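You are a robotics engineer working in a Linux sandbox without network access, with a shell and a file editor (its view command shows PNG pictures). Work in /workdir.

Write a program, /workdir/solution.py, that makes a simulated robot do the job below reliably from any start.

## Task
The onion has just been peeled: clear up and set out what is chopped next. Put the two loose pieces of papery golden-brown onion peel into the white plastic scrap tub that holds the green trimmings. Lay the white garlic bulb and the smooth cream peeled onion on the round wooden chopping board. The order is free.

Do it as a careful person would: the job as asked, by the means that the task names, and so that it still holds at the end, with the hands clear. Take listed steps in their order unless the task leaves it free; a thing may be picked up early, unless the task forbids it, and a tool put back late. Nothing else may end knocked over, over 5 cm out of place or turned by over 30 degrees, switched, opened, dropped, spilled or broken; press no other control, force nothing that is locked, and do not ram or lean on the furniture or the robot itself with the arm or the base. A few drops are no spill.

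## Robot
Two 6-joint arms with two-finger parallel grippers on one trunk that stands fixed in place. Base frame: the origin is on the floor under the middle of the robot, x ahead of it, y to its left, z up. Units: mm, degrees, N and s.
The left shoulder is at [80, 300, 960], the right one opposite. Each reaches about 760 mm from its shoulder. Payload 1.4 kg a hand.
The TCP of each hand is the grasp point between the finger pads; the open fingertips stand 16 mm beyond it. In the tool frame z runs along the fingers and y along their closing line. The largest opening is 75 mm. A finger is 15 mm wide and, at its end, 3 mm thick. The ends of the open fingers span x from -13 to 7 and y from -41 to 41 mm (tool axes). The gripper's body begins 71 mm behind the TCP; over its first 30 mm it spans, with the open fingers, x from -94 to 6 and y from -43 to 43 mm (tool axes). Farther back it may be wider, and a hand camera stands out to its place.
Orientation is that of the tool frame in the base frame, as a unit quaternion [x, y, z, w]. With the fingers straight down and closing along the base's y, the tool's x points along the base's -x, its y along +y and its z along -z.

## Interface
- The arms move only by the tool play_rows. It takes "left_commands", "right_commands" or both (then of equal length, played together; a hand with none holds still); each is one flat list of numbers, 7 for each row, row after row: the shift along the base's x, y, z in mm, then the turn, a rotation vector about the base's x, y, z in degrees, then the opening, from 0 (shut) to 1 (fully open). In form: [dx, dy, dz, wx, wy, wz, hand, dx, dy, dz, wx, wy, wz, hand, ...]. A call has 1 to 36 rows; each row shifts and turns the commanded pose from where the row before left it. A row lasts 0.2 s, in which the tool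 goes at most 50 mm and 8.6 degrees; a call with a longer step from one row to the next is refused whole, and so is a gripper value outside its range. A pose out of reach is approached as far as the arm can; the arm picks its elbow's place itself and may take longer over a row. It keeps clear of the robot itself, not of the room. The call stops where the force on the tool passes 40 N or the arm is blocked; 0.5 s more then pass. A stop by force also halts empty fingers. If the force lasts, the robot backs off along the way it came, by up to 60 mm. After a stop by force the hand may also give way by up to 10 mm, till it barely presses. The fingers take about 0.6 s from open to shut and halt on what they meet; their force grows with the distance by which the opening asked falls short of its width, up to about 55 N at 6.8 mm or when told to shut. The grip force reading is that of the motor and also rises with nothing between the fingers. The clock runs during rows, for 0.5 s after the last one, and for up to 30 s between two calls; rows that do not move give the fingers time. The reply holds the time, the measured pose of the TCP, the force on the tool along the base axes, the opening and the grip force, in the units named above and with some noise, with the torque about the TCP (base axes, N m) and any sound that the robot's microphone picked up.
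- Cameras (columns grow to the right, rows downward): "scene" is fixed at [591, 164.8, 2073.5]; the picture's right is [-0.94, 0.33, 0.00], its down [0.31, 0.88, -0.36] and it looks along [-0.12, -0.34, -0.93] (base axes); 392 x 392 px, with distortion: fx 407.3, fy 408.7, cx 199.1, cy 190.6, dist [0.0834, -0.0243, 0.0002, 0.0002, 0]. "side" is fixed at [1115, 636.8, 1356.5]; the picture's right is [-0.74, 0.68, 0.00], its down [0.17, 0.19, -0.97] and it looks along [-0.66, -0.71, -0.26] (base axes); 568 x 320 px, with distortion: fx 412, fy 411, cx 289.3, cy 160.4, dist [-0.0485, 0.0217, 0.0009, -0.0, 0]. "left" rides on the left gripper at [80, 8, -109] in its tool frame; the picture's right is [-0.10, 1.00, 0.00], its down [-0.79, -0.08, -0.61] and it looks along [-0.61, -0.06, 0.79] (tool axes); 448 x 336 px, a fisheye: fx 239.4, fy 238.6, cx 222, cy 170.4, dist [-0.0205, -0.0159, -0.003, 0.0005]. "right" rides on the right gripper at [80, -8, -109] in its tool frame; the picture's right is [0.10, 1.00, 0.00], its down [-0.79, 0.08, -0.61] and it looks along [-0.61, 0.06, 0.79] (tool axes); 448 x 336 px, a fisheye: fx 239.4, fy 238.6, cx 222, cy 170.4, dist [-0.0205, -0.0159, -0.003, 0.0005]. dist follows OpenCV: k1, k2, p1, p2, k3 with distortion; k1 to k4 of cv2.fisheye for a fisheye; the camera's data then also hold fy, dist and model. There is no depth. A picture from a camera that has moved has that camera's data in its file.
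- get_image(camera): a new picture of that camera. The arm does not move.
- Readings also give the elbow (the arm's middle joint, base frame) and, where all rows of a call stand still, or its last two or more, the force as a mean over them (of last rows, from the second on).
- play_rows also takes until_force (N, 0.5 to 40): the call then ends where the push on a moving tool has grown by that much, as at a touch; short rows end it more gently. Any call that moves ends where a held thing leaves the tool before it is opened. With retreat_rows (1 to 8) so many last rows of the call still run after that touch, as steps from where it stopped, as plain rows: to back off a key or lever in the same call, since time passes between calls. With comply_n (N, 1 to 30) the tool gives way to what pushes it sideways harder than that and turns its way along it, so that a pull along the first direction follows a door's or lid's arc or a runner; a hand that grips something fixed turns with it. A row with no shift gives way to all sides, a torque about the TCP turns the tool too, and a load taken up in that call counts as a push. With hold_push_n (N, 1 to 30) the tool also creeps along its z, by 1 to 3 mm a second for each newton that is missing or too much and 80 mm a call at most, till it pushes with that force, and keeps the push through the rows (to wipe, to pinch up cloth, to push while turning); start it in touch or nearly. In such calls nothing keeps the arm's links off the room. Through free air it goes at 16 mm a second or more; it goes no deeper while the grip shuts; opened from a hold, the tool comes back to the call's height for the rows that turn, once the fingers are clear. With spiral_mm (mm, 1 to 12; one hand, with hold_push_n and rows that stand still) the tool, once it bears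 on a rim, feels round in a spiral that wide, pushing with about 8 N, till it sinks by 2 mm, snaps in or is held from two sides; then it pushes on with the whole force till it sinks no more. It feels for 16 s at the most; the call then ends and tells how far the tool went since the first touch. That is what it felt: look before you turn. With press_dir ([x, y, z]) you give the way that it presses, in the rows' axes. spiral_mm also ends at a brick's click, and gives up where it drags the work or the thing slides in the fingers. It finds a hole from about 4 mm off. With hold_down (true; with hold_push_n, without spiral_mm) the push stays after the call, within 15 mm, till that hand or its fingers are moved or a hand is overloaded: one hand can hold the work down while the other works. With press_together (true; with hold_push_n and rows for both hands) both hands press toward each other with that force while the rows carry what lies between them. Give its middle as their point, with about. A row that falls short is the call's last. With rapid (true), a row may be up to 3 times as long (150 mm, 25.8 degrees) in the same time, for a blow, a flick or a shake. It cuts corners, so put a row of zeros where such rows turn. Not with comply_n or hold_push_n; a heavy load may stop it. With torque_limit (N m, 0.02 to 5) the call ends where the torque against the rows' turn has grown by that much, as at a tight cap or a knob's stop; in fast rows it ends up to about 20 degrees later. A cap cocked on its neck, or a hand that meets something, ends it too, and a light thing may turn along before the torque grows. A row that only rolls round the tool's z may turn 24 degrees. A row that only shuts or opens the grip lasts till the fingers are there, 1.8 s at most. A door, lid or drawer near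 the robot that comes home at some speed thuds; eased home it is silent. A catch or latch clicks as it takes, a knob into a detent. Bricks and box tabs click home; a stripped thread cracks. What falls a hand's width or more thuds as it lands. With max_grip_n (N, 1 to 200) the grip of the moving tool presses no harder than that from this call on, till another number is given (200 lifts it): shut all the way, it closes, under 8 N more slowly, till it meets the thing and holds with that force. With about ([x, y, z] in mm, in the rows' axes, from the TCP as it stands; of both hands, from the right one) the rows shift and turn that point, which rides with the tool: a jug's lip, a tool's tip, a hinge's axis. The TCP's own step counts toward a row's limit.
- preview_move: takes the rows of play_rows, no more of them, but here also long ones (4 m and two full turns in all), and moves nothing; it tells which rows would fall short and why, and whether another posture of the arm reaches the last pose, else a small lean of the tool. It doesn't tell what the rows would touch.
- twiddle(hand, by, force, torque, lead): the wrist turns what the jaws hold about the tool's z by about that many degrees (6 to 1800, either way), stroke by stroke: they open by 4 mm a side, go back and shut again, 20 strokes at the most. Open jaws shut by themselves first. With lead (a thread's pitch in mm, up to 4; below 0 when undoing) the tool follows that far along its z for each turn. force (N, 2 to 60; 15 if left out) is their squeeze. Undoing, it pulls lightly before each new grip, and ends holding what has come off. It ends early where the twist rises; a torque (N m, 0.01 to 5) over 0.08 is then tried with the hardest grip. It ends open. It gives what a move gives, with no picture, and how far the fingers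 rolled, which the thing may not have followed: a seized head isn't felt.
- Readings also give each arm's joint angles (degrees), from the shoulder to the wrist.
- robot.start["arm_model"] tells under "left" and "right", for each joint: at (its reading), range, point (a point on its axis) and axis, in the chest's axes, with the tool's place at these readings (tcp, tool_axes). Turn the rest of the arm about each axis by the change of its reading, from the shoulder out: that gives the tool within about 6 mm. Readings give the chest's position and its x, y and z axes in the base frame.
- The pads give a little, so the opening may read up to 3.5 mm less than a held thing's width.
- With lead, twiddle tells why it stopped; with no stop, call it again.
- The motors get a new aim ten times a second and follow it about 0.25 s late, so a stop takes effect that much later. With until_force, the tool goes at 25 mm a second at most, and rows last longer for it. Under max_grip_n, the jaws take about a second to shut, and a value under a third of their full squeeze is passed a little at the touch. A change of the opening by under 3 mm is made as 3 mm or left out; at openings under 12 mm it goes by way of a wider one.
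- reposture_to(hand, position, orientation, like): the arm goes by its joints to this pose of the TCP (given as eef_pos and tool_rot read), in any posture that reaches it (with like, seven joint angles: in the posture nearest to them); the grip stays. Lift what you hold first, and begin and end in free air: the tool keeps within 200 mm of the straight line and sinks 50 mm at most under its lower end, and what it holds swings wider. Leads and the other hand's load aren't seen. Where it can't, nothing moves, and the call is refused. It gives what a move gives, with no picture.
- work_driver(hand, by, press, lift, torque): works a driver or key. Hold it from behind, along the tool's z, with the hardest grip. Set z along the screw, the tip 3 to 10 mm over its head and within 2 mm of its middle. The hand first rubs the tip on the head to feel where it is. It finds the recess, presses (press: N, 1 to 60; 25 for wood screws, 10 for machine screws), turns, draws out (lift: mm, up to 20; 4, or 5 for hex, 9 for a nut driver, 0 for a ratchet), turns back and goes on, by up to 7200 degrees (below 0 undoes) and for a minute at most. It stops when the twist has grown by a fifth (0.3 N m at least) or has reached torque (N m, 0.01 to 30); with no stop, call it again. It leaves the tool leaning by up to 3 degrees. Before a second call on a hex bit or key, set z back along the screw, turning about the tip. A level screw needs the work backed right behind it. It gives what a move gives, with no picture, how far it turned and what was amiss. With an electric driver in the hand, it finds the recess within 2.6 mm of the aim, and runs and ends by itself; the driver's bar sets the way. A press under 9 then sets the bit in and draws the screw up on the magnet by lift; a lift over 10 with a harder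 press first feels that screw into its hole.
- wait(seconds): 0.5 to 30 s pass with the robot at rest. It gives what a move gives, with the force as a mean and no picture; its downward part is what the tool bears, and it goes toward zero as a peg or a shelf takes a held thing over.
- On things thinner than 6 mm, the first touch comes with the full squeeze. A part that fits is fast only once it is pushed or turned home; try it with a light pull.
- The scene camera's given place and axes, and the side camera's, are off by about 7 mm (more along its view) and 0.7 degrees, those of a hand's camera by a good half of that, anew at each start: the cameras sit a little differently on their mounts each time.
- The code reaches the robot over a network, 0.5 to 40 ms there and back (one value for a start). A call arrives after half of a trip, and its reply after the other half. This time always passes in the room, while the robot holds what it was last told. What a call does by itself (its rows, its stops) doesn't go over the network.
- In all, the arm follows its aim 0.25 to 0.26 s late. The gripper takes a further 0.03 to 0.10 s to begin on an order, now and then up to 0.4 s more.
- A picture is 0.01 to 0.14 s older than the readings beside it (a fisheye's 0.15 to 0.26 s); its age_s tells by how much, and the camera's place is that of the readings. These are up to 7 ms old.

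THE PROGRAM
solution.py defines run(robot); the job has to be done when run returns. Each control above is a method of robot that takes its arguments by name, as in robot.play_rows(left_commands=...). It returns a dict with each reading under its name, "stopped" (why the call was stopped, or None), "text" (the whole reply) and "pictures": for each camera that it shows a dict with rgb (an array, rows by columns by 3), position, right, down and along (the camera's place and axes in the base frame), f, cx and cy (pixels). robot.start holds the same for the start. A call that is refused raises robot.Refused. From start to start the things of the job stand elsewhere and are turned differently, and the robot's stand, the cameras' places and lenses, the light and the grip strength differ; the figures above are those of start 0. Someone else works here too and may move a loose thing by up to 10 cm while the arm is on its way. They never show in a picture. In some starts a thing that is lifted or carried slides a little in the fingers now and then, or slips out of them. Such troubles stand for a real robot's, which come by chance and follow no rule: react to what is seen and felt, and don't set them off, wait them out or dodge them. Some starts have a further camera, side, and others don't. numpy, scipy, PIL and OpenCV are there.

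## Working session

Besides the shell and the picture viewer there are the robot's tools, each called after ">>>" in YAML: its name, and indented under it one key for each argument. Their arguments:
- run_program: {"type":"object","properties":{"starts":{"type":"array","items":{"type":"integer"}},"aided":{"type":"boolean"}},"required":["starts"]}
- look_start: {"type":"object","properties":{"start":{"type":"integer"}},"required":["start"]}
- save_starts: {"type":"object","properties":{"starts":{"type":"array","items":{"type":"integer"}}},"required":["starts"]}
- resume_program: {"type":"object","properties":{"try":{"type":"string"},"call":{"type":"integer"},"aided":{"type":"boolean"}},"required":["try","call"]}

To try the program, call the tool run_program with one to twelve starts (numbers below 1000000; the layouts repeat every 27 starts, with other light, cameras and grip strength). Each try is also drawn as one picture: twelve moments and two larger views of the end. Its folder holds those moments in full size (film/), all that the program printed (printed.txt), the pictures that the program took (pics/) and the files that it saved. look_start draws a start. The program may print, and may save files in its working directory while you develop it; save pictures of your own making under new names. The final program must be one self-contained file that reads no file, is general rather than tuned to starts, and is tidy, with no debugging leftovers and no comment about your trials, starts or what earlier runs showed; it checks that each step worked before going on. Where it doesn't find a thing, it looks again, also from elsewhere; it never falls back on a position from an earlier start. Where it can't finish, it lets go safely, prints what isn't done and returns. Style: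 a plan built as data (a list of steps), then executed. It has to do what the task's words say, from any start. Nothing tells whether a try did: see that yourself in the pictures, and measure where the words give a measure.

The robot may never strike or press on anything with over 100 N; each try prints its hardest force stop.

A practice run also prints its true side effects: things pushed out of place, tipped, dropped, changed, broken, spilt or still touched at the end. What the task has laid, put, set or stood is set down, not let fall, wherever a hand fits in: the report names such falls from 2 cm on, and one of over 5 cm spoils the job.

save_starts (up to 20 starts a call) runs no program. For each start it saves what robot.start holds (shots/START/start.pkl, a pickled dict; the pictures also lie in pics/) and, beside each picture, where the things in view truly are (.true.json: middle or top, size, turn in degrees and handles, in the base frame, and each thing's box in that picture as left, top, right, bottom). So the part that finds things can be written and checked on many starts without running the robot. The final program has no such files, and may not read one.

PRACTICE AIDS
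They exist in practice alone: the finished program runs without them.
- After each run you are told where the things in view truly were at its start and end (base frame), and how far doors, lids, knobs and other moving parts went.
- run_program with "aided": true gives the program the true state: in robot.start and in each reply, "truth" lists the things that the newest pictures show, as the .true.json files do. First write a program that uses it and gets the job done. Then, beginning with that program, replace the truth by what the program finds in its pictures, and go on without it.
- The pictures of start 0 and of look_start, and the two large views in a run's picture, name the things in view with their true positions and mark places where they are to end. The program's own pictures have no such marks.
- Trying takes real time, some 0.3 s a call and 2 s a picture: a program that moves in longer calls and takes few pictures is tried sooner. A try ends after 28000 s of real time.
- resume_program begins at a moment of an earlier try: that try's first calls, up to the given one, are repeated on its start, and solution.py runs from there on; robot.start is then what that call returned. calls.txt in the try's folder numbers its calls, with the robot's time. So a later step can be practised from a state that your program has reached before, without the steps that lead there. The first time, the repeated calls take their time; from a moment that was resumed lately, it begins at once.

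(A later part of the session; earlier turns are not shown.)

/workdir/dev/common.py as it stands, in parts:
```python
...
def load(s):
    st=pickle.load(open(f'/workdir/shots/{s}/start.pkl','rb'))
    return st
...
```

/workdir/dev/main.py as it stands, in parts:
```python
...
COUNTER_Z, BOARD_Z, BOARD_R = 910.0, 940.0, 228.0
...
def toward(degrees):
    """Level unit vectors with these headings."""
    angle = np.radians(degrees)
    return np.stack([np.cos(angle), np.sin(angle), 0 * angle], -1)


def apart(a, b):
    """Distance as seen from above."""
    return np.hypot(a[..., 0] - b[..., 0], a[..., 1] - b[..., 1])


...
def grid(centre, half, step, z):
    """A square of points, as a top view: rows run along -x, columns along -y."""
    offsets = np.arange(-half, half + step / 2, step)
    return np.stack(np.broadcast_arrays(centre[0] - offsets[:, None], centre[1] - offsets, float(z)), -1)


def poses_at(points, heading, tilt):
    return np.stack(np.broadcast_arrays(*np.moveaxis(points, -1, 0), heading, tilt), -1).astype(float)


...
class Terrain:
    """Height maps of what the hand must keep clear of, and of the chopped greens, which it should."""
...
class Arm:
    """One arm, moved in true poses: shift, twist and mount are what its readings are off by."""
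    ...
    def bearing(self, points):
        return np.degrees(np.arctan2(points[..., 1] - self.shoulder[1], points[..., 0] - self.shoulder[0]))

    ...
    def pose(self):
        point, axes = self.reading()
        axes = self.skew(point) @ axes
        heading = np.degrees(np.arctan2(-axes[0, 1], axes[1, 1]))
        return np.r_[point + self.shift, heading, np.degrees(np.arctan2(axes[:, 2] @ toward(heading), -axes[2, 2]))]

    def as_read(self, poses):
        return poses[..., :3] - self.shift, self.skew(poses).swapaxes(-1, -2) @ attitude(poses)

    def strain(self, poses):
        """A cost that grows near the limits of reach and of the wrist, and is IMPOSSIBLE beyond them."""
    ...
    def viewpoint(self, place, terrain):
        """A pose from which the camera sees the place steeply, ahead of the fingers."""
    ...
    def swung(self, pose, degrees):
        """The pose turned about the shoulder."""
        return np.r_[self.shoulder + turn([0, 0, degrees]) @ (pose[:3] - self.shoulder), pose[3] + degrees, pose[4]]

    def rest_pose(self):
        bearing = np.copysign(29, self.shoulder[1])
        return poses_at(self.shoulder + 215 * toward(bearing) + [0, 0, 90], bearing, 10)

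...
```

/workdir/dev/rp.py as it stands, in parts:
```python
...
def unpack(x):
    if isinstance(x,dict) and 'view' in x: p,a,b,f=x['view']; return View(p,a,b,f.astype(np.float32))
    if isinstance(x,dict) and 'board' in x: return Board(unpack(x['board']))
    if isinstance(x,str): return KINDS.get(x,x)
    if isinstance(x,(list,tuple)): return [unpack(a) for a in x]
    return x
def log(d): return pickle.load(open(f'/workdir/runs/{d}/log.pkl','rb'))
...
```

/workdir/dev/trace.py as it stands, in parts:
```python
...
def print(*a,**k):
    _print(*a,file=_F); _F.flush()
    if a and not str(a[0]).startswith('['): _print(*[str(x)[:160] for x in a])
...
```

```bash
cd /workdir; python3 dev/g_stats.py 012 | cut -c1-200 | tail -40; grep -h -v '^\[' runs/012_*/trace.txt | cut -c1-200 | head -30; grep -c FAILED runs/012_*/trace.txt; grep -h "opening 0" runs/012_start124/trace.txt | head -20
```

```text
== runs/012_start124
[29 l z940 ptilt 0 h 110 off 22 tilt 44 op 19/38 err 3.8 3.2 | w 9.1 grip 12.7 rel9
[68 r z910 ptilt 29 h 320 off 5 tilt 32 op 19/38 err  4.2 -2.4 | w 8.5 grip 8.6 rel8 TUBTrue
[118 l z940 ptilt 36 h 120 off 10 tilt 24 op -19/38 err 2.5 2.8 | w 7.8 grip 13.6 rel7
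[156 r z910 ptilt 33 h 150 off 9 tilt 32 op -19/38 err 3.2 3.7 | w 11.3 grip 7.8 rel10 TUBTrue
== runs/012_start125
[28 l z940 ptilt 0 h 110 off 32 tilt 44 op -19/38 err  5.  -2.2 | w 7.8 grip 37.9 rel8
[71 r z910 ptilt 31 h 180 off 33 tilt 20 op -19/38 err 8.3 2.2 | w 9.1 grip 18.3 rel7 TUBTrue
[115 l z940 ptilt 36 h 170 off -1 tilt 24 op -19/38 err 3.5 1.  | w 15.0 grip 11.6 rel15
[157 r z910 ptilt 36 h 150 off 4 tilt 28 op -19/38 err 13.2  3.2 | w 15.7 grip 10.9 rel15 TUBTrue
== runs/012_start126
[28 l z940 ptilt 0 h 110 off 47 tilt 44 op -19/38 err  1.1 -3.8 | w 8.3 grip 6.9 rel8
[72 r z910 ptilt 31 h 180 off 31 tilt 20 op -19/38 err 0.7 2.1 | w 8.3 grip 11.7 rel8 TUBTrue
[117 l z940 ptilt 36 h 300 off 10 tilt 28 op 19/38 err -0.3  1.  | w 9.4 grip 11.6 rel7
[158 r z910 ptilt 36 h 340 off -7 tilt 24 op 19/38 err  3.3 -3.  | w 8.1 grip 13.7 rel8 TUBTrue
== runs/012_start127
[28 r z940 ptilt 0 h 160 off 29 tilt 44 op -19/38 err 0.4 0.4 | w 8.8 grip 13.3 rel8 TUBTrue
[72 l z940 ptilt 36 h 150 off -4 tilt 36 op -19/38 err -0.1  0.8 | w 8.5 grip 14.4 rel8
[110 r z940 ptilt 36 h 190 off 7 tilt 40 op -19/38 err  1.  -0.6 | w 7.5 grip 35.8 rel8 TUBTrue
== runs/012_start128
[28 l z940 ptilt 0 h 110 off 49 tilt 44 op -19/38 err -0.1 -1.4 | w 8.2 grip 37.8 rel7 TUBTrue
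[73 l z940 ptilt 36 h 320 off 0 tilt 24 op 19/38 err -1.4 -0.4 | w 7.1 grip 41.4 rel7 TUBTrue
== runs/012_start129
[29 l z940 ptilt 36 h 340 off -1 tilt 20 op 19/38 err -5.1  1.9 | w 7.9 grip 21.9 rel7
[73 r z910 ptilt 36 h 0 off 12 tilt 24 op 19/38 err -6.8  3.6 | w 6.2 grip 8.4 rel6 TUBTrue
[114 l z940 ptilt 0 h 130 off 14 tilt 40 op -19/38 err -5.8  3.5 | w 6.2 grip 33.8 rel6
[150 r z910 ptilt 37 h 190 off 10 tilt 20 op -19/38 err -4.4  8.1 | w 7.7 grip 36.1 rel8 TUBTrue
== runs/012_start130
[26 l z940 ptilt 0 h 310 off 18 tilt 36 op 19/38 err 2.6 0.6 | w 7.1 grip 37.8 rel7 TUBTrue
[71 l z940 ptilt 36 h 220 off -17 tilt 28 op -19/38 err -2.5  3.6 | w 8.5 grip 13.7 rel8 TUBTrue
== runs/012_start131
[29 l z940 ptilt 36 h 180 off -4 tilt 20 op -19/38 err -1.1  3.2 | w 17.8 grip 10.9 rel17
[69 r z910 ptilt 36 h 190 off 5 tilt 28 op -19/38 err -3.6  6.7 | w 15.2 grip 7.2 rel15 TUBTrue
[113 l z940 ptilt 0 h 90 off -54 tilt 44 op 19/38 err -1.5 -1.7 | w 7.4 grip 34.4 rel7
[154 r z910 ptilt 29 h 0 off 5 tilt 28 op 19/38 err -0.6 -2.  | w 7.8 grip 43.5 rel8 TUBTrue
END t 371 calls 235 pics 56 cpu 58
END t 354 calls 230 pics 53 cpu 54
END t 362 calls 231 pics 53 cpu 54
END t 296 calls 181 pics 44 cpu 47
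END t 226 calls 148 pics 34 cpu 30
END t 347 calls 222 pics 53 cpu 56
   ! 1 None ['left hand out of reach, approached as far as the arm can: row 5 (row 5: joint 4 at its end (1 is at the shoulder); short by 14.0 mm and 0.0 degrees)'] F 9
END t 232 calls 149 pics 34 cpu 31
END t 366 calls 225 pics 53 cpu 55
runs/012_start124/trace.txt:1
runs/012_start125/trace.txt:2
runs/012_start126/trace.txt:2
runs/012_start127/trace.txt:1
runs/012_start128/trace.txt:6
runs/012_start129/trace.txt:1
runs/012_start130/trace.txt:6
runs/012_start131/trace.txt:1
[30 t51]   opening 0 -> 9.1 grip 12.7
[31 t52]   opening 0 -> 9.1 grip 13.1
[69 t122]   opening 0 -> 8.5 grip 8.6
[70 t123]   opening 0 -> 8.5 grip 7.7
[119 t195]   opening 0 -> 7.8 grip 13.6
[120 t197]   opening 0 -> 7.8 grip 13.6
[157 t257]   opening 0 -> 11.3 grip 7.8
[158 t258]   opening 0 -> 11.3 grip 7.4
[191 t307]   opening 0 -> 55.9 grip 10.9
[192 t308]   opening 0 -> 55.9 grip 10.9
[219 t349]   opening 0 -> 54.0 grip 14.4
[220 t350]   opening 0 -> 54.0 grip 14.3
```

>>> run_program:
  starts: [132,133,134,135,136,137,139,140]
  aided: true

```text
start 132: the program ran to its end; ended at 218 s after 135 calls; force stops 0; side effects: none; picture: runs/013_start132/film.png
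truly, at the start (base frame, mm): onion peel middle [480.0, -15.0, 950.0], turned 101.0 degrees; scrap tub middle [453.0, -463.0, 952.0], turned 133.0 degrees; onion peel middle [544.0, -129.0, 951.0], turned 71.0 degrees; garlic bulb middle [420.0, 160.0, 936.0], turned -90.0 degrees; round chopping board middle [636.0, 0.0, 925.0], turned -155.0 degrees; peeled onion middle [512.0, -282.0, 936.0], turned -89.0 degrees; dishwasher start button middle [392.0, -230.0, 771.0], slid to -0.0 (shut 0.0, open 2.0); silicone spatula middle [475.0, 300.0, 916.0], turned 70.0 degrees; green onion trimming middle [460.0, -194.0, 912.0], turned -55.0 degrees; green onion trimming middle [442.0, -445.0, 916.0], turned -142.0 degrees; green onion trimming middle [466.0, -453.0, 916.0], turned -132.0 degrees; green onion trimming middle [437.0, -485.0, 916.0], turned 143.0 degrees; dishwasher power button middle [392.0, 110.0, 771.0], slid to -0.0 (shut 0.0, open 2.0); green onion trimming middle [475.0, -469.0, 916.0], turned -147.0 degrees; dishwasher program dial middle [383.0, 50.0, 777.0], turned to 0.0 degrees (shut 0.0, open 240.0); salt shaker middle [600.0, 385.0, 954.0], turned -90.0 degrees
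truly, at the end (base frame, mm): onion peel middle [453.0, -462.0, 932.0], turned -17.0 degrees; scrap tub middle [453.0, -463.0, 952.0], turned 133.0 degrees; onion peel middle [436.0, -473.0, 926.0], turned -17.0 degrees; garlic bulb middle [484.0, 14.0, 966.0], turned -114.0 degrees; round chopping board middle [636.0, 0.0, 925.0], turned -155.0 degrees; peeled onion middle [543.0, -88.0, 966.0], turned -67.0 degrees; green onion trimming middle [441.0, -444.0, 916.0], turned -144.0 degrees; green onion trimming middle [468.0, -450.0, 916.0], turned -133.0 degrees; silicone spatula middle [475.0, 300.0, 916.0], turned 70.0 degrees; hob front left knob middle [540.0, 515.0, 930.0], turned to 0.0 degrees (shut 0.0, open 160.0); green onion trimming middle [460.0, -194.0, 912.0], turned -55.0 degrees; dishwasher start button middle [392.0, -230.0, 771.0], slid to -0.0 (shut 0.0, open 2.0); salt shaker middle [600.0, 385.0, 954.0], turned -90.0 degrees; hob back left knob middle [660.0, 515.0, 930.0], turned to 0.0 degrees (shut 0.0, open 160.0); frying pan middle [531.0, 735.0, 1001.0], turned 152.0 degrees
truly, parts that move: dishwasher start button slides from 0 (shut) to 2 (open) mm: -0 at the start, -0 to -0 on the way, -0 at the end; dishwasher power button slides from 0 (shut) to 2 (open) mm: -0 at the start, -0 to -0 on the way, -0 at the end; dishwasher program dial turns from 0 (shut) to 240 (open) degrees: 0 at the start, 0 to 0 on the way, 0 at the end; hob front left knob turns from 0 (shut) to 160 (open) degrees: 0 at the start, 0 to 0 on the way, 0 at the end; hob back left knob turns from 0 (shut) to 160 (open) degrees: 0 at the start, 0 to 0 on the way, 0 at the end
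END t 218 calls 135 pics 35 cpu 37

start 133: the program ran to its end; ended at 252 s after 152 calls; force stops 0; side effects: none; picture: runs/013_start133/film.png
truly, at the start (base frame, mm): onion peel middle [455.0, 63.0, 950.0], turned -67.0 degrees; scrap tub middle [491.0, -393.0, 952.0], turned -120.0 degrees; onion peel middle [509.0, -31.0, 951.0], turned 131.0 degrees; garlic bulb middle [420.0, 260.0, 936.0], turned -90.0 degrees; round chopping board middle [636.0, 100.0, 925.0], turned -155.0 degrees; peeled onion middle [512.0, -182.0, 936.0], turned -89.0 degrees; dishwasher power button middle [392.0, 210.0, 771.0], slid to -0.0 (shut 0.0, open 2.0); dishwasher program dial middle [383.0, 150.0, 777.0], turned to 0.0 degrees (shut 0.0, open 240.0); green onion trimming middle [477.0, -383.0, 916.0], turned -25.0 degrees; green onion trimming middle [490.0, -371.0, 916.0], turned -40.0 degrees; green onion trimming middle [477.0, -409.0, 916.0], turned -35.0 degrees; dishwasher start button middle [392.0, -130.0, 771.0], slid to -0.0 (shut 0.0, open 2.0); green onion trimming middle [517.0, -402.0, 916.0], turned -111.0 degrees; green onion trimming middle [460.0, -94.0, 912.0], turned -55.0 degrees; silicone spatula middle [475.0, 400.0, 916.0], turned 70.0 degrees; garlic chip middle [606.0, 16.0, 942.0], turned -72.0 degrees
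truly, at the end (base frame, mm): onion peel middle [501.0, -398.0, 925.0], turned -170.0 degrees; scrap tub middle [491.0, -393.0, 952.0], turned -120.0 degrees; onion peel middle [499.0, -395.0, 935.0], turned -179.0 degrees; garlic bulb middle [506.0, 110.0, 966.0], turned -114.0 degrees; round chopping board middle [636.0, 100.0, 925.0], turned -155.0 degrees; peeled onion middle [531.0, 23.0, 966.0], turned -68.0 degrees; green onion trimming middle [476.0, -382.0, 916.0], turned -24.0 degrees; green onion trimming middle [477.0, -409.0, 916.0], turned -35.0 degrees; silicone spatula middle [475.0, 400.0, 916.0], turned 70.0 degrees; green onion trimming middle [491.0, -369.0, 916.0], turned -40.0 degrees; salt shaker middle [600.0, 485.0, 954.0], turned -90.0 degrees; hob front left knob middle [540.0, 615.0, 930.0], turned to 0.0 degrees (shut 0.0, open 160.0); green onion trimming middle [460.0, -94.0, 912.0], turned -55.0 degrees; dishwasher program dial middle [383.0, 150.0, 777.0], turned to 0.0 degrees (shut 0.0, open 240.0); dishwasher start button middle [392.0, -130.0, 771.0], slid to -0.0 (shut 0.0, open 2.0)
truly, parts that move: dishwasher power button slides from 0 (shut) to 2 (open) mm: -0 at the start, -0 to -0 on the way, -0 at the end; dishwasher program dial turns from 0 (shut) to 240 (open) degrees: 0 at the start, 0 to 0 on the way, 0 at the end; dishwasher start button slides from 0 (shut) to 2 (open) mm: -0 at the start, -0 to -0 on the way, -0 at the end; hob front left knob turns from 0 (shut) to 160 (open) degrees: 0 at the start, 0 to 0 on the way, 0 at the end; hob back left knob turns from 0 (shut) to 160 (open) degrees: 0 at the start, 0 to 0 on the way, 0 at the end
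END t 252 calls 152 pics 37 cpu 37

start 134: the program ran to its end; ended at 257 s after 163 calls; force stops 0; side effects: none; picture: runs/013_start134/film.png
truly, at the start (base frame, mm): onion peel middle [510.0, 90.0, 950.0], turned -88.0 degrees; scrap tub middle [482.0, -393.0, 952.0], turned 87.0 degrees; onion peel middle [508.0, 11.0, 951.0], turned 7.0 degrees; garlic bulb middle [420.0, 310.0, 936.0], turned -90.0 degrees; round chopping board middle [636.0, 150.0, 925.0], turned -155.0 degrees; peeled onion middle [512.0, -132.0, 936.0], turned -89.0 degrees; dishwasher power button middle [392.0, 260.0, 771.0], slid to -0.0 (shut 0.0, open 2.0); dishwasher program dial middle [383.0, 200.0, 777.0], turned to 0.0 degrees (shut 0.0, open 240.0); green onion trimming middle [455.0, -397.0, 916.0], turned 97.0 degrees; green onion trimming middle [499.0, -395.0, 916.0], turned -178.0 degrees; green onion trimming middle [493.0, -413.0, 916.0], turned 167.0 degrees; silicone spatula middle [475.0, 450.0, 916.0], turned 70.0 degrees; dishwasher start button middle [392.0, -80.0, 771.0], slid to -0.0 (shut 0.0, open 2.0); green onion trimming middle [460.0, -44.0, 912.0], turned -55.0 degrees; salt shaker middle [600.0, 535.0, 954.0], turned -90.0 degrees; garlic chip middle [606.0, 66.0, 942.0], turned -72.0 degrees
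truly, at the end (base frame, mm): onion peel middle [480.0, -389.0, 935.0], turned -171.0 degrees; scrap tub middle [482.0, -393.0, 952.0], turned 87.0 degrees; onion peel middle [490.0, -400.0, 930.0], turned -3.0 degrees; garlic bulb middle [485.0, 147.0, 966.0], turned -99.0 degrees; round chopping board middle [636.0, 150.0, 925.0], turned -155.0 degrees; peeled onion middle [533.0, 65.0, 966.0], turned -70.0 degrees; green onion trimming middle [455.0, -397.0, 916.0], turned 97.0 degrees; silicone spatula middle [475.0, 450.0, 916.0], turned 70.0 degrees; green onion trimming middle [487.0, -372.0, 916.0], turned 172.0 degrees; dishwasher program dial middle [383.0, 200.0, 777.0], turned to 0.0 degrees (shut 0.0, open 240.0); salt shaker middle [600.0, 535.0, 954.0], turned -90.0 degrees; green onion trimming middle [460.0, -44.0, 912.0], turned -55.0 degrees
truly, parts that move: dishwasher power button slides from 0 (shut) to 2 (open) mm: -0 at the start, -0 to -0 on the way, -0 at the end; dishwasher program dial turns from 0 (shut) to 240 (open) degrees: 0 at the start, 0 to 0 on the way, 0 at the end; dishwasher start button slides from 0 (shut) to 2 (open) mm: -0 at the start, -0 to -0 on the way, -0 at the end; left peninsula cupboard door turns from 0 (shut) to 108 (open) degrees: 0 at the start, 0 to 0 on the way, 0 at the end; hob front left knob turns from 0 (shut) to 160 (open) degrees: 0 at the start, 0 to 0 on the way, 0 at the end; hob back left knob turns from 0 (shut) to 160 (open) degrees: 0 at the start, 0 to 0 on the way, 0 at the end
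   ! 51 None ['left hand out of reach, approached as far as the arm can: row 3 (row 3: joint 4 at its end (1 is at the shoulder); short by 30.0 mm and 0.0 degrees)'] F 5
   ! 53 None ['left hand out of reach, approached as far as the arm can: row 1 (row 1: joint 4 at its end (1 is at the shoulder); short by 11.0 mm and 0.0 degrees)'] F 5
   ! 55 None ['left hand out of reach, approached as far as the arm can: row 2 (row 2: joint 4 at its end (1 is at the shoulder); short by 19.0 mm and 0.0 degrees)'] F 2
   ! 57 None ['left hand out of reach, approached as far as the arm can: row 1 (row 1: joint 4 at its end (1 is at the shoulder); short by 11.0 mm and 0.0 degrees)'] F 9
END t 257 calls 163 pics 41 cpu 41

start 135: the program ran to its end; ended at 222 s after 143 calls; force stops 0; side effects: none; picture: runs/013_start135/film.png
truly, at the start (base frame, mm): onion peel middle [453.0, -6.0, 950.0], turned 140.0 degrees; scrap tub middle [439.0, -497.0, 952.0], turned -108.0 degrees; onion peel middle [570.0, -79.0, 951.0], turned -90.0 degrees; garlic bulb middle [370.0, 210.0, 936.0], turned -90.0 degrees; round chopping board middle [586.0, 50.0, 925.0], turned -155.0 degrees; peeled onion middle [462.0, -232.0, 936.0], turned -89.0 degrees; silicone spatula middle [425.0, 350.0, 916.0], turned 70.0 degrees; green onion trimming middle [423.0, -491.0, 916.0], turned -13.0 degrees; green onion trimming middle [434.0, -475.0, 916.0], turned -28.0 degrees; green onion trimming middle [429.0, -516.0, 916.0], turned -23.0 degrees; green onion trimming middle [466.0, -500.0, 916.0], turned -98.0 degrees; salt shaker middle [550.0, 435.0, 954.0], turned -90.0 degrees; dishwasher program dial middle [333.0, 100.0, 777.0], turned to 0.0 degrees (shut 0.0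, open 240.0); hob front left knob middle [490.0, 565.0, 930.0], turned to 0.0 degrees (shut 0.0, open 160.0); green onion trimming middle [410.0, -144.0, 912.0], turned -55.0 degrees; dishwasher start button middle [342.0, -180.0, 771.0], slid to -0.0 (shut 0.0, open 2.0)
truly, at the end (base frame, mm): onion peel middle [444.0, -492.0, 934.0], turned 155.0 degrees; scrap tub middle [439.0, -497.0, 952.0], turned -108.0 degrees; onion peel middle [437.0, -497.0, 928.0], turned 158.0 degrees; garlic bulb middle [433.0, 60.0, 966.0], turned -107.0 degrees; round chopping board middle [586.0, 50.0, 925.0], turned -155.0 degrees; peeled onion middle [474.0, -26.0, 966.0], turned -65.0 degrees; silicone spatula middle [425.0, 350.0, 916.0], turned 70.0 degrees; green onion trimming middle [423.0, -491.0, 916.0], turned -13.0 degrees; green onion trimming middle [433.0, -475.0, 916.0], turned -28.0 degrees; green onion trimming middle [429.0, -516.0, 916.0], turned -23.0 degrees; hob front left knob middle [490.0, 565.0, 930.0], turned to 0.0 degrees (shut 0.0, open 160.0); salt shaker middle [550.0, 435.0, 954.0], turned -90.0 degrees; green onion trimming middle [410.0, -144.0, 912.0], turned -55.0 degrees; dishwasher start button middle [342.0, -180.0, 771.0], slid to -0.0 (shut 0.0, open 2.0); hob back left knob middle [610.0, 565.0, 930.0], turned to 0.0 degrees (shut 0.0, open 160.0); dishwasher program dial middle [333.0, 100.0, 777.0], turned to 0.0 degrees (shut 0.0, open 240.0)
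truly, parts that move: dishwasher program dial turns from 0 (shut) to 240 (open) degrees: 0 at the start, 0 to 0 on the way, 0 at the end; hob front left knob turns from 0 (shut) to 160 (open) degrees: 0 at the start, 0 to 0 on the way, 0 at the end; dishwasher start button slides from 0 (shut) to 2 (open) mm: -0 at the start, -0 to -0 on the way, -0 at the end; hob back left knob turns from 0 (shut) to 160 (open) degrees: 0 at the start, 0 to 0 on the way, 0 at the end; dishwasher power button slides from 0 (shut) to 2 (open) mm: -0 at the start, -0 to -0 on the way, -0 at the end
END t 222 calls 143 pics 35 cpu 35

start 136: the program ran to its end; ended at 365 s after 232 calls; force stops 0; side effects: none; picture: runs/013_start136/film.png
truly, at the start (base frame, mm): onion peel middle [578.0, 411.0, 950.0], turned 137.0 degrees; scrap tub middle [478.0, -86.0, 952.0], turned -162.0 degrees; onion peel middle [575.0, 275.0, 951.0], turned -158.0 degrees; garlic bulb middle [420.0, 560.0, 936.0], turned -90.0 degrees; round chopping board middle [636.0, 400.0, 925.0], turned -155.0 degrees; peeled onion middle [512.0, 118.0, 936.0], turned -89.0 degrees; green onion trimming middle [460.0, 206.0, 912.0], turned -55.0 degrees; dishwasher start button middle [392.0, 170.0, 771.0], slid to -0.0 (shut 0.0, open 2.0); dishwasher program dial middle [383.0, 450.0, 777.0], turned to 0.0 degrees (shut 0.0, open 240.0); dishwasher power button middle [392.0, 510.0, 771.0], slid to -0.0 (shut 0.0, open 2.0); green onion trimming middle [457.0, -89.0, 916.0], turned -77.0 degrees; green onion trimming middle [491.0, -110.0, 916.0], turned -152.0 degrees; green onion trimming middle [474.0, -70.0, 916.0], turned -67.0 degrees; green onion trimming middle [492.0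, -69.0, 916.0], turned -82.0 degrees; kitchen scale tare button middle [604.0, -575.0, 929.0], slid to -0.0 (shut 0.0, open 2.0); bag of flour middle [619.0, -335.0, 614.0], turned -85.0 degrees
truly, at the end (base frame, mm): onion peel middle [472.0, -100.0, 928.0], turned -144.0 degrees; scrap tub middle [478.0, -86.0, 952.0], turned -162.0 degrees; onion peel middle [475.0, -67.0, 930.0], turned -162.0 degrees; garlic bulb middle [501.0, 385.0, 966.0], turned -75.0 degrees; round chopping board middle [636.0, 400.0, 925.0], turned -155.0 degrees; peeled onion middle [544.0, 295.0, 966.0], turned -67.0 degrees; dishwasher program dial middle [383.0, 450.0, 777.0], turned to 0.0 degrees (shut 0.0, open 240.0); green onion trimming middle [460.0, 206.0, 912.0], turned -55.0 degrees; green onion trimming middle [456.0, -89.0, 916.0], turned -75.0 degrees; green onion trimming middle [491.0, -110.0, 916.0], turned -152.0 degrees; silicone spatula middle [475.0, 700.0, 916.0], turned 70.0 degrees
truly, parts that move: dishwasher start button slides from 0 (shut) to 2 (open) mm: -0 at the start, -0 to -0 on the way, -0 at the end; dishwasher program dial turns from 0 (shut) to 240 (open) degrees: 0 at the start, 0 to 0 on the way, 0 at the end; dishwasher power button slides from 0 (shut) to 2 (open) mm: -0 at the start, -0 to -0 on the way, -0 at the end; kitchen scale tare button slides from 0 (shut) to 2 (open) mm: -0 at the start, -0 to -0 on the way, -0 at the end; hob front left knob turns from 0 (shut) to 160 (open) degrees: 0 at the start, 0 to 0 on the way, 0 at the end
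END t 365 calls 232 pics 53 cpu 52

start 137: the program ran to its end; ended at 424 s after 266 calls; force stops 0; side effects: none; picture: runs/013_start137/film.png
truly, at the start (base frame, mm): onion peel middle [534.0, 322.0, 950.0], turned -137.0 degrees; scrap tub middle [445.0, -139.0, 952.0], turned 123.0 degrees; onion peel middle [499.0, 207.0, 951.0], turned -101.0 degrees; garlic bulb middle [420.0, 460.0, 936.0], turned -90.0 degrees; round chopping board middle [636.0, 300.0, 925.0], turned -155.0 degrees; peeled onion middle [512.0, 18.0, 936.0], turned -89.0 degrees; dishwasher program dial middle [383.0, 350.0, 777.0], turned to 0.0 degrees (shut 0.0, open 240.0); dishwasher power button middle [392.0, 410.0, 771.0], slid to -0.0 (shut 0.0, open 2.0); green onion trimming middle [425.0, -158.0, 916.0], turned 133.0 degrees; green onion trimming middle [465.0, -148.0, 916.0], turned -157.0 degrees; green onion trimming middle [437.0, -119.0, 916.0], turned -151.0 degrees; green onion trimming middle [460.0, -131.0, 916.0], turned -142.0 degrees; green onion trimming middle [460.0, 106.0, 912.0], turned -55.0 degrees; dishwasher start button middle [392.0, 70.0, 771.0], slid to -0.0 (shut 0.0, open 2.0); garlic chip middle [606.0, 216.0, 942.0], turned -72.0 degrees; silicone spatula middle [475.0, 600.0, 916.0], turned 70.0 degrees
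truly, at the end (base frame, mm): onion peel middle [445.0, -144.0, 929.0], turned -166.0 degrees; scrap tub middle [445.0, -139.0, 952.0], turned 123.0 degrees; onion peel middle [435.0, -117.0, 928.0], turned 29.0 degrees; garlic bulb middle [503.0, 298.0, 966.0], turned -100.0 degrees; round chopping board middle [636.0, 300.0, 925.0], turned -155.0 degrees; peeled onion middle [544.0, 207.0, 966.0], turned -69.0 degrees; dishwasher program dial middle [383.0, 350.0, 777.0], turned to 0.0 degrees (shut 0.0, open 240.0); green onion trimming middle [425.0, -158.0, 916.0], turned 133.0 degrees; silicone spatula middle [475.0, 600.0, 916.0], turned 70.0 degrees; green onion trimming middle [460.0, -131.0, 916.0], turned -141.0 degrees; green onion trimming middle [460.0, 106.0, 912.0], turned -55.0 degrees
truly, parts that move: dishwasher program dial turns from 0 (shut) to 240 (open) degrees: 0 at the start, 0 to 0 on the way, 0 at the end; dishwasher power button slides from 0 (shut) to 2 (open) mm: -0 at the start, -0 to -0 on the way, -0 at the end; dishwasher start button slides from 0 (shut) to 2 (open) mm: -0 at the start, -0 to -0 on the way, -0 at the end; left peninsula cupboard door turns from 0 (shut) to 108 (open) degrees: 0 at the start, 0 to 0 on the way, 0 at the end; hob front left knob turns from 0 (shut) to 160 (open) degrees: 0 at the start, 0 to 0 on the way, 0 at the end
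   ! 152 stopped in row 4 (right hand): the held thing left the tool; the commanded pose is now the measured one [] F 1
the right arm stopped: stopped in row 4 (right hand): the held thing left the tool; the commanded pose is now the measured one
END t 424 calls 266 pics 61 cpu 60

start 139: the program ran to its end; ended at 353 s after 229 calls; force stops 0; side effects: none; picture: runs/013_start139/film.png
truly, at the start (base frame, mm): onion peel middle [473.0, 227.0, 950.0], turned 38.0 degrees; scrap tub middle [435.0, -259.0, 952.0], turned -86.0 degrees; onion peel middle [588.0, 167.0, 951.0], turned 57.0 degrees; garlic bulb middle [420.0, 460.0, 936.0], turned -90.0 degrees; round chopping board middle [636.0, 300.0, 925.0], turned -155.0 degrees; peeled onion middle [512.0, 18.0, 936.0], turned -89.0 degrees; dishwasher program dial middle [383.0, 350.0, 777.0], turned to 0.0 degrees (shut 0.0, open 240.0); green onion trimming middle [433.0, -280.0, 916.0], turned -1.0 degrees; green onion trimming middle [418.0, -259.0, 916.0], turned 9.0 degrees; dishwasher power button middle [392.0, 410.0, 771.0], slid to -0.0 (shut 0.0, open 2.0); green onion trimming middle [422.0, -241.0, 916.0], turned -6.0 degrees; green onion trimming middle [462.0, -252.0, 916.0], turned -76.0 degrees; green onion trimming middle [460.0, 106.0, 912.0], turned -55.0 degrees; dishwasher start button middle [392.0, 70.0, 771.0], slid to -0.0 (shut 0.0, open 2.0); silicone spatula middle [475.0, 600.0, 916.0], turned 70.0 degrees; kitchen scale tare button middle [604.0, -675.0, 929.0], slid to -0.0 (shut 0.0, open 2.0)
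truly, at the end (base frame, mm): onion peel middle [446.0, -249.0, 927.0], turned 9.0 degrees; scrap tub middle [435.0, -259.0, 952.0], turned -86.0 degrees; onion peel middle [437.0, -264.0, 937.0], turned -1.0 degrees; garlic bulb middle [488.0, 297.0, 966.0], turned -93.0 degrees; round chopping board middle [636.0, 300.0, 925.0], turned -155.0 degrees; peeled onion middle [544.0, 207.0, 966.0], turned -67.0 degrees; green onion trimming middle [433.0, -280.0, 916.0], turned -1.0 degrees; green onion trimming middle [418.0, -259.0, 916.0], turned 9.0 degrees; green onion trimming middle [421.0, -239.0, 916.0], turned -3.0 degrees; dishwasher program dial middle [383.0, 350.0, 777.0], turned to 0.0 degrees (shut 0.0, open 240.0); silicone spatula middle [475.0, 600.0, 916.0], turned 70.0 degrees; green onion trimming middle [460.0, 106.0, 912.0], turned -55.0 degrees; dishwasher start button middle [392.0, 70.0, 771.0], slid to -0.0 (shut 0.0, open 2.0)
truly, parts that move: dishwasher program dial turns from 0 (shut) to 240 (open) degrees: 0 at the start, 0 to 0 on the way, 0 at the end; dishwasher power button slides from 0 (shut) to 2 (open) mm: -0 at the start, -0 to -0 on the way, -0 at the end; dishwasher start button slides from 0 (shut) to 2 (open) mm: -0 at the start, -0 to -0 on the way, -0 at the end; kitchen scale tare button slides from 0 (shut) to 2 (open) mm: -0 at the start, -0 to -0 on the way, -0 at the end; left peninsula cupboard door turns from 0 (shut) to 108 (open) degrees: 0 at the start, 0 to 0 on the way, 0 at the end; hob front left knob turns from 0 (shut) to 160 (open) degrees: 0 at the start, 0 to 0 on the way, 0 at the end
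END t 353 calls 229 pics 53 cpu 54

start 140: the program ran to its end; ended at 435 s after 267 calls; force stops 0; side effects: none; picture: runs/013_start140/film.png
truly, at the start (base frame, mm): onion peel middle [585.0, 417.0, 950.0], turned -45.0 degrees; scrap tub middle [496.0, -5.0, 952.0], turned 176.0 degrees; onion peel middle [594.0, 275.0, 951.0], turned 176.0 degrees; garlic bulb middle [420.0, 560.0, 936.0], turned -90.0 degrees; round chopping board middle [636.0, 400.0, 925.0], turned -155.0 degrees; peeled onion middle [512.0, 118.0, 936.0], turned -89.0 degrees; green onion trimming middle [460.0, 206.0, 912.0], turned -55.0 degrees; dishwasher start button middle [392.0, 170.0, 771.0], slid to -0.0 (shut 0.0, open 2.0); dishwasher program dial middle [383.0, 450.0, 777.0], turned to 0.0 degrees (shut 0.0, open 240.0); dishwasher power button middle [392.0, 510.0, 771.0], slid to -0.0 (shut 0.0, open 2.0); green onion trimming middle [499.0, -32.0, 916.0], turned -175.0 degrees; green onion trimming middle [475.0, 1.0, 916.0], turned -99.0 degrees; green onion trimming middle [499.0, 12.0, 916.0], turned -89.0 degrees; green onion trimming middle [516.0, 5.0, 916.0], turned -104.0 degrees; kitchen scale tare button middle [604.0, -575.0, 929.0], slid to -0.0 (shut 0.0, open 2.0); bag of flour middle [619.0, -335.0, 614.0], turned -85.0 degrees
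truly, at the end (base frame, mm): onion peel middle [497.0, 28.0, 935.0], turned -1.0 degrees; scrap tub middle [496.0, -5.0, 952.0], turned 176.0 degrees; onion peel middle [494.0, 9.0, 928.0], turned -178.0 degrees; garlic bulb middle [500.0, 387.0, 966.0], turned -74.0 degrees; round chopping board middle [636.0, 400.0, 925.0], turned -155.0 degrees; peeled onion middle [547.0, 303.0, 966.0], turned -31.0 degrees; dishwasher program dial middle [383.0, 450.0, 777.0], turned to 0.0 degrees (shut 0.0, open 240.0); green onion trimming middle [460.0, 206.0, 912.0], turned -55.0 degrees; silicone spatula middle [475.0, 700.0, 916.0], turned 70.0 degrees
truly, parts that move: dishwasher start button slides from 0 (shut) to 2 (open) mm: -0 at the start, -0 to -0 on the way, -0 at the end; dishwasher program dial turns from 0 (shut) to 240 (open) degrees: 0 at the start, 0 to 0 on the way, 0 at the end; dishwasher power button slides from 0 (shut) to 2 (open) mm: -0 at the start, -0 to -0 on the way, -0 at the end; kitchen scale tare button slides from 0 (shut) to 2 (open) mm: -0 at the start, -0 to -0 on the way, -0 at the end; hob front left knob turns from 0 (shut) to 160 (open) degrees: 0 at the start, 0 to 0 on the way, 0 at the end; hob back left knob turns from 0 (shut) to 160 (open) degrees: 0 at the start, 0 to 0 on the way, 0 at the end
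   ! 72 stopped in row 4 (right hand): the held thing left the tool; the commanded pose is now the measured one [] F 1
the right arm stopped: stopped in row 4 (right hand): the held thing left the tool; the commanded pose is now the measured one
END t 435 calls 267 pics 61 cpu 58
```

```bash
cd /workdir; echo 134; grep -v locate runs/013_start134/trace.txt | awk -F'[[ ]' '($2>=44 && $2<=75) || /^   !/' | cut -c1-230 | head -40; echo 137; grep -v locate runs/013_start137/trace.txt | awk -F'[[ ]' '($2>=138 && $2<=175) || /^   !/' | cut -c1-230 | head -40
```

```text
134
[44 t79]   opening 16 -> 15.6 grip 0.0
[45 t80]   opening 24 -> 23.4 grip 0.1
[47 t85]   opening 75 -> 75.0 grip 0.0
[48 t85]  shows_peel True
[50 t89] STOCK board [636.6 151.6 940. ] tub [ 484.6 -384.4  995. ]  ERR [2. 7.] | onion [ 515.6 -129.4  910. ] h0 r0 s1.00 ERR [3. 1.] | bulb [426.6 308.6 910. ] h0 r0 s0.90 ERR [ 6. -3.] | peel [510.3  90.7 940. ] h270 r40 s0.51
[50 t89]   spots peel [507.8  81.2 940. ] h0 r0 s0.70 ERR [ -2.7 -10.4] 88 (tilt 36) |
[50 t89] employ left shift [-3.6 -6.   5.5] twist [ 1.1 -6.3 -0.8] mount [-4.8 -1.7  1.1]
   ! 51 None ['left hand out of reach, approached as far as the arm can: row 3 (row 3: joint 4 at its end (1 is at the shoulder); short by 30.0 mm and 0.0 degrees)'] F 5
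   ! 53 None ['left hand out of reach, approached as far as the arm can: row 1 (row 1: joint 4 at its end (1 is at the shoulder); short by 11.0 mm and 0.0 degrees)'] F 5
   ! 55 None ['left hand out of reach, approached as far as the arm can: row 2 (row 2: joint 4 at its end (1 is at the shoulder); short by 19.0 mm and 0.0 degrees)'] F 2
[56 t94]  peels
[56 t94] employ left shift [-2.8 10.5  1.7] twist [ 0.4 -6.2 -1. ] mount [-4.5 -1.4  0.8]
   ! 57 None ['left hand out of reach, approached as far as the arm can: row 1 (row 1: joint 4 at its end (1 is at the shoulder); short by 11.0 mm and 0.0 degrees)'] F 9
[62 t104]  peels
[62 t104] employ left shift [-4.7 -5.7 12.9] twist [ 1.4 -6.1 -0.5] mount [-4.6 -1.4  1.1]
[68 t112]  peels peel [510.1  90.6 940. ] h270 r40 s0.39 ERR [-0.5 -1. ] -2 (tilt 36) |
[68 t112]  grasp right [508.   87.2 961.   59.   44. ] -19/38 cost 4.8
[68 t112]  grasp right [508.   87.2 961.   59.   44. ] -19/38 cost 4.8
[69 t118] employ right shift [1.5 1.2 1.3] twist [-2.6 -0.6  2.3] mount [ 0.8 -1.4  7.5]
137
[138 t230]  peels peel [445.5   7.4 910. ] h170 r20 s0.90 ERR [-1.6  2.9] -2 (tilt 33) |
[138 t230]  grasp right [441.5   7.6 931.   -3.4  28. ] -19/38 cost 1.2
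[140 t234]   settle [420.7 -10.1 968.1  -3.4  28. ] off [-1.8 -0.1 -0.5  0.1 -0.3] F [3.3 3.4 0.5]
[145 t240]   settle [440.3 -11.3 931.   -3.4  28. ] off [ 3.4  1.6  1.9 -0.2  2.1] F [2.8 4.  4.2]
[149 t244]   settle [441.    0.1 931.   -3.4  28. ] off [ 1.   1.9 -2.1 -0.3  2.3] F [3.2 2.6 3.5]
[150 t246]   opening 0 -> 26.9 grip 5.8
[151 t247]   opening 0 -> 26.9 grip 6.3
   ! 152 stopped in row 4 (right hand): the held thing left the tool; the commanded pose is now the measured one [] F 1
[153 t250]   opening 0 -> 7.7 grip 37.5
[154 t251]   opening 0 -> 7.7 grip 37.3
[161 t259]   settle [441.   -0.3 929.1  -3.8  30.3] off [-0.3  1.2  7.   0.6  1.5] F [0.1 3.  7.5]
[162 t260]   opening 16 -> 15.6 grip 0.2
[163 t261]   opening 38 -> 37.6 grip 0.0
[165 t265]   opening 75 -> 74.6 grip 0.1
[167 t270] STOCK board [654.2 291.5 940. ] tub [ 466.2 -148.5  995. ]  ERR [ 3. -1.] | onion [534.2   9.5 910. ] h0 r0 s0.99 ERR [4. 0.] | bulb [441.2 452.5 910. ] h0 r0 s0.89 ERR [3. 1.] | peel [452.1  14.6 910. ] h0 r0 s0.95 ERR
[167 t270]   spots peel [452.1  14.6 910. ] h0 r0 s0.95 ERR [2.9 0. ] -9 (tilt 33) | peel [663.7 188.3 940. ] h0 r0 s0.43 ERR [214.5 173.7] -9 (tilt 33) |
[167 t270] employ left shift [ 19.  -13.1   3.4] twist [ 1.  -1.5  2.6] mount [ 3.7  0.7 -2.6]
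[173 t281]  peels peel [450.6  17.6 910. ] h180 r40 s0.92 ERR [1.4 3. ] -9 (tilt 33) |
[173 t281]  grasp right [446.7  16.9 931.    9.1  28. ] -19/38 cost 3.8
[173 t281]  grasp right [446.7  16.9 931.    9.1  28. ] -19/38 cost 3.8
[174 t288] employ right shift [17.7 -6.7  0.4] twist [-0.1 -0.8 -0.1] mount [-3.4 -0.8  0.4]
```

```bash
cd /workdir; echo 140; grep -v locate runs/013_start140/trace.txt | awk -F'[[ ]' '($2>=25 && $2<=100) || /^   !/' | cut -c1-230 | head -70; echo 130; head -5 runs/012_start130/trace.txt | cut -c1-200; head -3 runs/012_start130/calls.txt | cut -c1-600
```

```text
140
[25 t42]   settle [586.5 265.7 961.    1.5  32. ] off [1.9 0.9 0.8 0.  0.6] F [0.7 1.2 1.5]
[26 t45]   opening 0 -> 8.1 grip 36.3
[27 t46]   opening 0 -> 8.1 grip 35.8
[29 t48]  lifted w 8.1 [([585.0, 417.0, 950.0], -45.0, 36), ([575.0, 272.0, 976.0], 177.0, 34)] tcp [578.5 279.6 992.1   1.3  31. ]
[34 t58]   settle [429.7  99.5 935.1 -15.7  33.7] off [ 0.4  0.6  0.6 -0.1  0.1] F [ 0.3 -0.4  1.3]
[35 t59]   opening 16 -> 16.2 grip 0.0
[36 t60]   opening 38 -> 38.1 grip 0.1
[38 t64]   opening 75 -> 75.0 grip 0.1
[40 t68] STOCK board [629.  384.6 940. ] tub [501.  -15.4 995. ]  ERR [12.  5.] | onion [515.  103.6 910. ] h0 r0 s0.98 ERR [10.  1.] | bulb [420.  536.6 910. ] h0 r0 s0.94 ERR [ 7. -8.] | peel [430.4  88.4 910. ] h0 r0 s0.82 ERR 
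[40 t68]   spots peel [430.4  88.4 910. ] h0 r0 s0.82 ERR [ 5.4 -2.1] 20 (tilt 31) | peel [583.8 397.  940. ] h0 r0 s0.71 ERR [ 5.8 -4.6] 45 (tilt 36) | peel [ 379.8 -235.6  910. ] h0 r0 s0.34 ERR [ -45.2 -326.2] 20 (tilt 31) | pe
[40 t68] employ left shift [ -0.3 -19.2   1.6] twist [ 3.1 -0.6 -1.1] mount [-1.9  3.7  4.5]
[46 t79]  peels peel [434.9  85.4 910. ] h350 r40 s0.95 ERR [ 9.9 -5.1] 10 (tilt 31) |
[46 t79]  grasp right [431.   84.8 931.    9.8  40. ] 19/38 cost 2.6
[46 t79]  grasp right [431.   84.8 931.    9.8  40. ] 19/38 cost 2.6
[49 t92] employ right shift [ -9.2 -19.    1.9] twist [-1.9 -1.8  1.6] mount [-6.6  1.1 13. ]
[56 t103]  peels peel [425.9  85.4 910. ] h20 r40 s0.84 ERR [ 0.9 -5.1] 40 (tilt 31) |
[56 t103]  grasp right [422.4  83.5 931.   28.5  36. ] 19/38 cost 1.0
[60 t108]   settle [391.6  88.5 965.   28.5  36. ] off [ 0.2  1.   3.6 -0.3 -0.1] F [1.5 1.8 0.6]
[65 t113]   settle [413.3 100.2 931.   28.5  36. ] off [ 2.3  2.8  0.9 -0.2  1. ] F [2.5 4.7 4.5]
[69 t118]   settle [418.8  90.2 931.   28.5  36. ] off [2.  0.4 0.8 0.5 2.8] F [3.8 5.6 2.8]
[70 t120]   opening 0 -> 14.3 grip 11.1
[71 t122]   opening 0 -> 14.3 grip 11.7
   ! 72 stopped in row 4 (right hand): the held thing left the tool; the commanded pose is now the measured one [] F 1
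[73 t124]   opening 0 -> 5.6 grip 11.9
[74 t126]   opening 0 -> 5.6 grip 11.7
[81 t134]   settle [422.4  85.  936.6  28.6  39. ] off [0.7 2.7 3.7 0.3 2.1] F [0.6 4.5 5.2]
[82 t136]   opening 14 -> 13.7 grip 0.0
[83 t137]   opening 38 -> 37.8 grip 0.0
[85 t142]   opening 75 -> 74.8 grip 0.1
[87 t148] STOCK board [634.8 378.6 940. ] tub [500.8 -15.4 995. ]  ERR [ 6. 11.] | onion [514.8 102.6 910. ] h0 r0 s0.98 ERR [4. 6.] | bulb [419.8 536.6 910. ] h0 r0 s0.94 ERR [ 1. -2.] | peel [438.3  82.4 910. ] h0 r0 s0.88 ERR [
[87 t148]   spots peel [438.3  82.4 910. ] h0 r0 s0.88 ERR [1.5 0.8] -11 (tilt 29) | peel [583.6 397.  940. ] h0 r0 s0.73 ERR [-0.2  1.4] 45 (tilt 36) | peel [644.9 280.4 940. ] h0 r0 s0.38 ERR [  61.  -115.2] 45 (tilt 36) |
[87 t148] employ left shift [  5.2 -19.5   0.6] twist [ 2.7 -0.9 -2. ] mount [-2.1  3.7  4.9]
[93 t158]  peels peel [441.3  80.9 910. ] h20 r40 s0.92 ERR [ 4.5 -0.7] 9 (tilt 29) |
[93 t158]  grasp right [438.   78.7 931.   33.   36. ] 19/38 cost 4.1
[93 t158]  grasp right [438.   78.7 931.   33.   36. ] 19/38 cost 4.1
[94 t165] employ right shift [ -9.2 -19.    1.9] twist [-1.9 -1.8  1.6] mount [-0.1  4.   2.6]
130
   ! 1 None ['left hand out of reach, approached as far as the arm can: row 5 (row 5: joint 4 at its end (1 is at the shoulder); short by 14.0 mm and 0.0 degrees)'] F 9
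[3 t4] STOCK board [637.1 392.1 940. ] tub [449.1 -57.9 995. ]  ERR [3. 3.] | onion [516.1 112.1 910. ] h0 r0 s1.00 ERR [3. 2.] | bulb [425.1 554.1 910. ] h0 r0 s0.93 ERR [4. 2.] |
[3 t4]   spots peel [521.7 402.2 940. ] h0 r0 s0.86 ERR [-5.4 -0.9] -54 (tilt 36) | peel [569.1 260.  940. ] h0 r0 s0.80 ERR [-10.    3.9] 53 (tilt 0) | peel [727.1 194.8 940. ] h0 r0 s0.30 ERR [148. 
[5 t10]   locate WIDE 0.69 d [ -2.1 -11.4  -2. ] [ 0.  -1.9  2.4]
[5 t10] employ left shift [-0.2 -6.7  1.7] twist [-0.3 -1.8  2.4] mount [0. 0. 0.]
1 1.6 s play_rows
2 4.5 s play_rows
3 4.5 s get_image
```

```bash
cd /workdir; cat dev/rp.py | head -60; ls runs/013_start134 runs/013_start134/pics | head -30; python3 - <<'E'
import pickle,glob
s=pickle.load(open(sorted(glob.glob('shots/*/start.pkl'))[0],'rb'))
for j in s['arm_model']['left']['joints'] if 'joints' in s['arm_model']['left'] else [s['arm_model']['left']]: print(j)
E
ls shots | tr '\n' ' '
```

```text
from common import load,truth,pickle,glob,sheet
from main import *
import sys,time
np.set_printoptions(precision=1,suppress=True,linewidth=220)
KINDS={k.name:k for k in (PEEL,ONION,GARLIC)}
def unpack(x):
    if isinstance(x,dict) and 'view' in x: p,a,b,f=x['view']; return View(p,a,b,f.astype(np.float32))
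    if isinstance(x,dict) and 'board' in x: return Board(unpack(x['board']))
    if isinstance(x,str): return KINDS.get(x,x)
    if isinstance(x,(list,tuple)): return [unpack(a) for a in x]
    return x
def log(d): return pickle.load(open(f'/workdir/runs/{d}/log.pkl','rb'))
def u8(a): return np.clip(a,0,255).astype(np.uint8)
runs/013_start134:
calls.txt
film
film.png
log.pkl
pics
printed.txt
solution.py
trace.txt

runs/013_start134/pics:
000_left.json
000_left.png
000_right.json
000_right.png
000_scene.json
000_scene.png
000_side.json
000_side.png
004_scene.json
004_scene.png
007_left.json
007_left.png
010_left.json
010_left.png
012_left.json
012_left.png
014_left.json
014_left.png
019_right.json
{'at': [0.38, 4.85, 0.0, 87.5, 87.77, 90.15, -0.23], 'range': [[-148.0, 173.0], [-88.0, 118.0], [0.0, 0.0], [2.0, 175.0], [-88.0, 88.0], [2.0, 178.0], [-118.0, 118.0]], 'point': [[60.0, 300.0, -40.9], [80.0, 299.8, 0.0], [80.0, 299.8, 0.0], [102.3, 299.7, 263.1], [349.5, 298.1, 313.0], [388.9, 297.8, 238.9], [349.3, 298.2, 203.7]], 'axis': [[0.0, 0.0, -1.0], [0.0066, 1.0, 0.0], [0.0, 0.0, 0.0], [0.0066, 1.0, 0.0], [0.0066, 1.0, 0.0], [1.0, -0.0066, -0.002], [0.002, -0.0026, 1.0]], 'slides': [False, False, False, False, False, False, False], 'tcp': [305.1, 299.0, 72.8], 'tool_axes': [[-0.9999, 0.0106, 0.002], [0.0106, 0.9999, 0.0026], [-0.002, 0.0026, -1.0]]}
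0 1 10 11 12 13 14 15 16 17 18 19 2 20 21 22 23 24 25 26 27 28 29 3 30 31 32 33 34 35 36 37 38 39 4 5 6 7 8 9 
```

```bash
cd /workdir/dev; cat > t_flex.py <<'E'
from rp import *
import json
class R: pass
r=R(); r.start=pickle.load(open('/workdir/shots/26/start.pkl','rb'))
def flex(self,poses):
    points, axes = self.as_read(poses)
    wrist = points + axes @ [-44.3, 0, -166.0]
    out = toward(self.bearing(wrist)); fingers = axes[..., 2]
    pitch = np.arctan2((fingers * out).sum(-1), fingers[..., 2]) % (2 * np.pi)
    far = apart(wrist, self.shoulder) - 20 - 74.1 * np.sin(pitch)
    high = wrist[..., 2] - self.shoulder[2] - 74.1 * np.cos(pitch)
    stretch, upper, lower = np.hypot(far, high), 264.0, 252.2
    bend = np.arccos(np.clip((stretch ** 2 - upper ** 2 - lower ** 2) / (2 * upper * lower), -1, 1))
    forearm = np.arctan2(far, high) - np.arctan2(lower * np.sin(bend), upper + lower * np.cos(bend)) + bend
    return np.degrees(pitch - forearm) - 13.76
a=Arm(r,'left')
print('start',a.pose(),flex(a,a.pose()),r.start['left_joint angles'])
print('rest',a.rest_pose(),flex(a,a.rest_pose()),a.strain(a.rest_pose()))
for tw in (-6.3,-3,3,6):
    a.twist=np.array([1.1,tw,-.8]); a.shift=np.array([-3.6,-6,5.5])
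    print(tw,'rest',flex(a,a.rest_pose()),a.strain(a.rest_pose()))
a.twist=np.array([1.1,-6.3,-.8])
L=log('013_start134')
st=[l for l in L if l[0]=='stock'][1]
b=unpack(st[2]); H=st[3].astype(np.float32)
T=Terrain(grid(b.centre - [0, 100, 0], 750, 2, COUNTER_Z),H,H*0)
v=a.viewpoint(np.array([510.3,90.7,950]),T); print(v,flex(a,v),a.strain(v))
for s in (-7,0,7): print(flex(a,a.swung(v,s)))
a.twist*=0;a.shift*=0
for far in (150,200,250,300,350,400,450):
    print(far,[[int(flex(a,poses_at(a.shoulder*[1,1,0]+[far,0,z],0,t))) for t in (0,10,20,30)] for z in (1000,1050,1100)])
E
python3 t_flex.py; cd ..; cat runs/013_start134/pics/052_left.json | head -40 | tr -d '\n ' ; ls runs/013_start134/pics | grep -E '^0(4|5|6)' | tr '\n' ' '; sed -n 48,62p runs/013_start134/calls.txt
```

```text
start [303.2 302.5 887.5  -0.   -0.5] 54.727216507382416 [-0.3, 7.7, 0.0, 118.0, 54.8, 90.3, -0.3]
rest [ 248.   404.2 1050.    29.    10. ] 83.27229590907561 0.8555865156892587
-6.3 rest 87.1003782095041 10000.0
-3 rest 84.34637431424792 1.3398617956898422
3 rest 79.2790116990399 0.0036491028844280117
6 rest 76.72016453233059 0.0
[ 477.1  106.1 1050.   -24.9   32. ] 73.73806858531513 0.13524145086625905
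73.54808250987104
73.73806858531513
73.92874834062077
150 [[82, 76, 71, 66], [93, 87, 81, 74], [104, 98, 91, 83]]
200 [[80, 72, 65, 58], [91, 83, 76, 68], [103, 95, 86, 78]]
250 [[80, 70, 61, 52], [91, 82, 72, 63], [105, 94, 84, 73]]
300 [[82, 71, 60, 48], [94, 83, 71, 60], [110, 96, 83, 71]]
350 [[87, 73, 60, 47], [102, 86, 72, 59], [121, 104, 86, 71]]
400 [[99, 79, 63, 48], [114, 96, 76, 60], [118, 111, 95, 73]]
450 [[106, 99, 69, 51], [111, 103, 88, 64], [114, 107, 100, 82]]
041_right.json 041_right.png 044_right.json 044_right.png 051_right.json 051_right.png 061_right.json 061_right.png 064_scene.json 064_scene.png 066_left.json 066_left.png 068_left.json 068_left.png 48 84.8 s get_image
49 88.6 s play_rows
50 88.7 s get_image
51 91.2 s play_rows
52 91.2 s get_image
53 92.4 s play_rows
54 92.4 s get_image
55 93.8 s play_rows
56 93.8 s get_image
57 95.8 s play_rows
58 95.9 s get_image
59 101.5 s play_rows
60 101.5 s get_image
61 104.0 s play_rows
62 104.0 s get_imagecat: runs/013_start134/pics/052_left.json: No such file or directory
```

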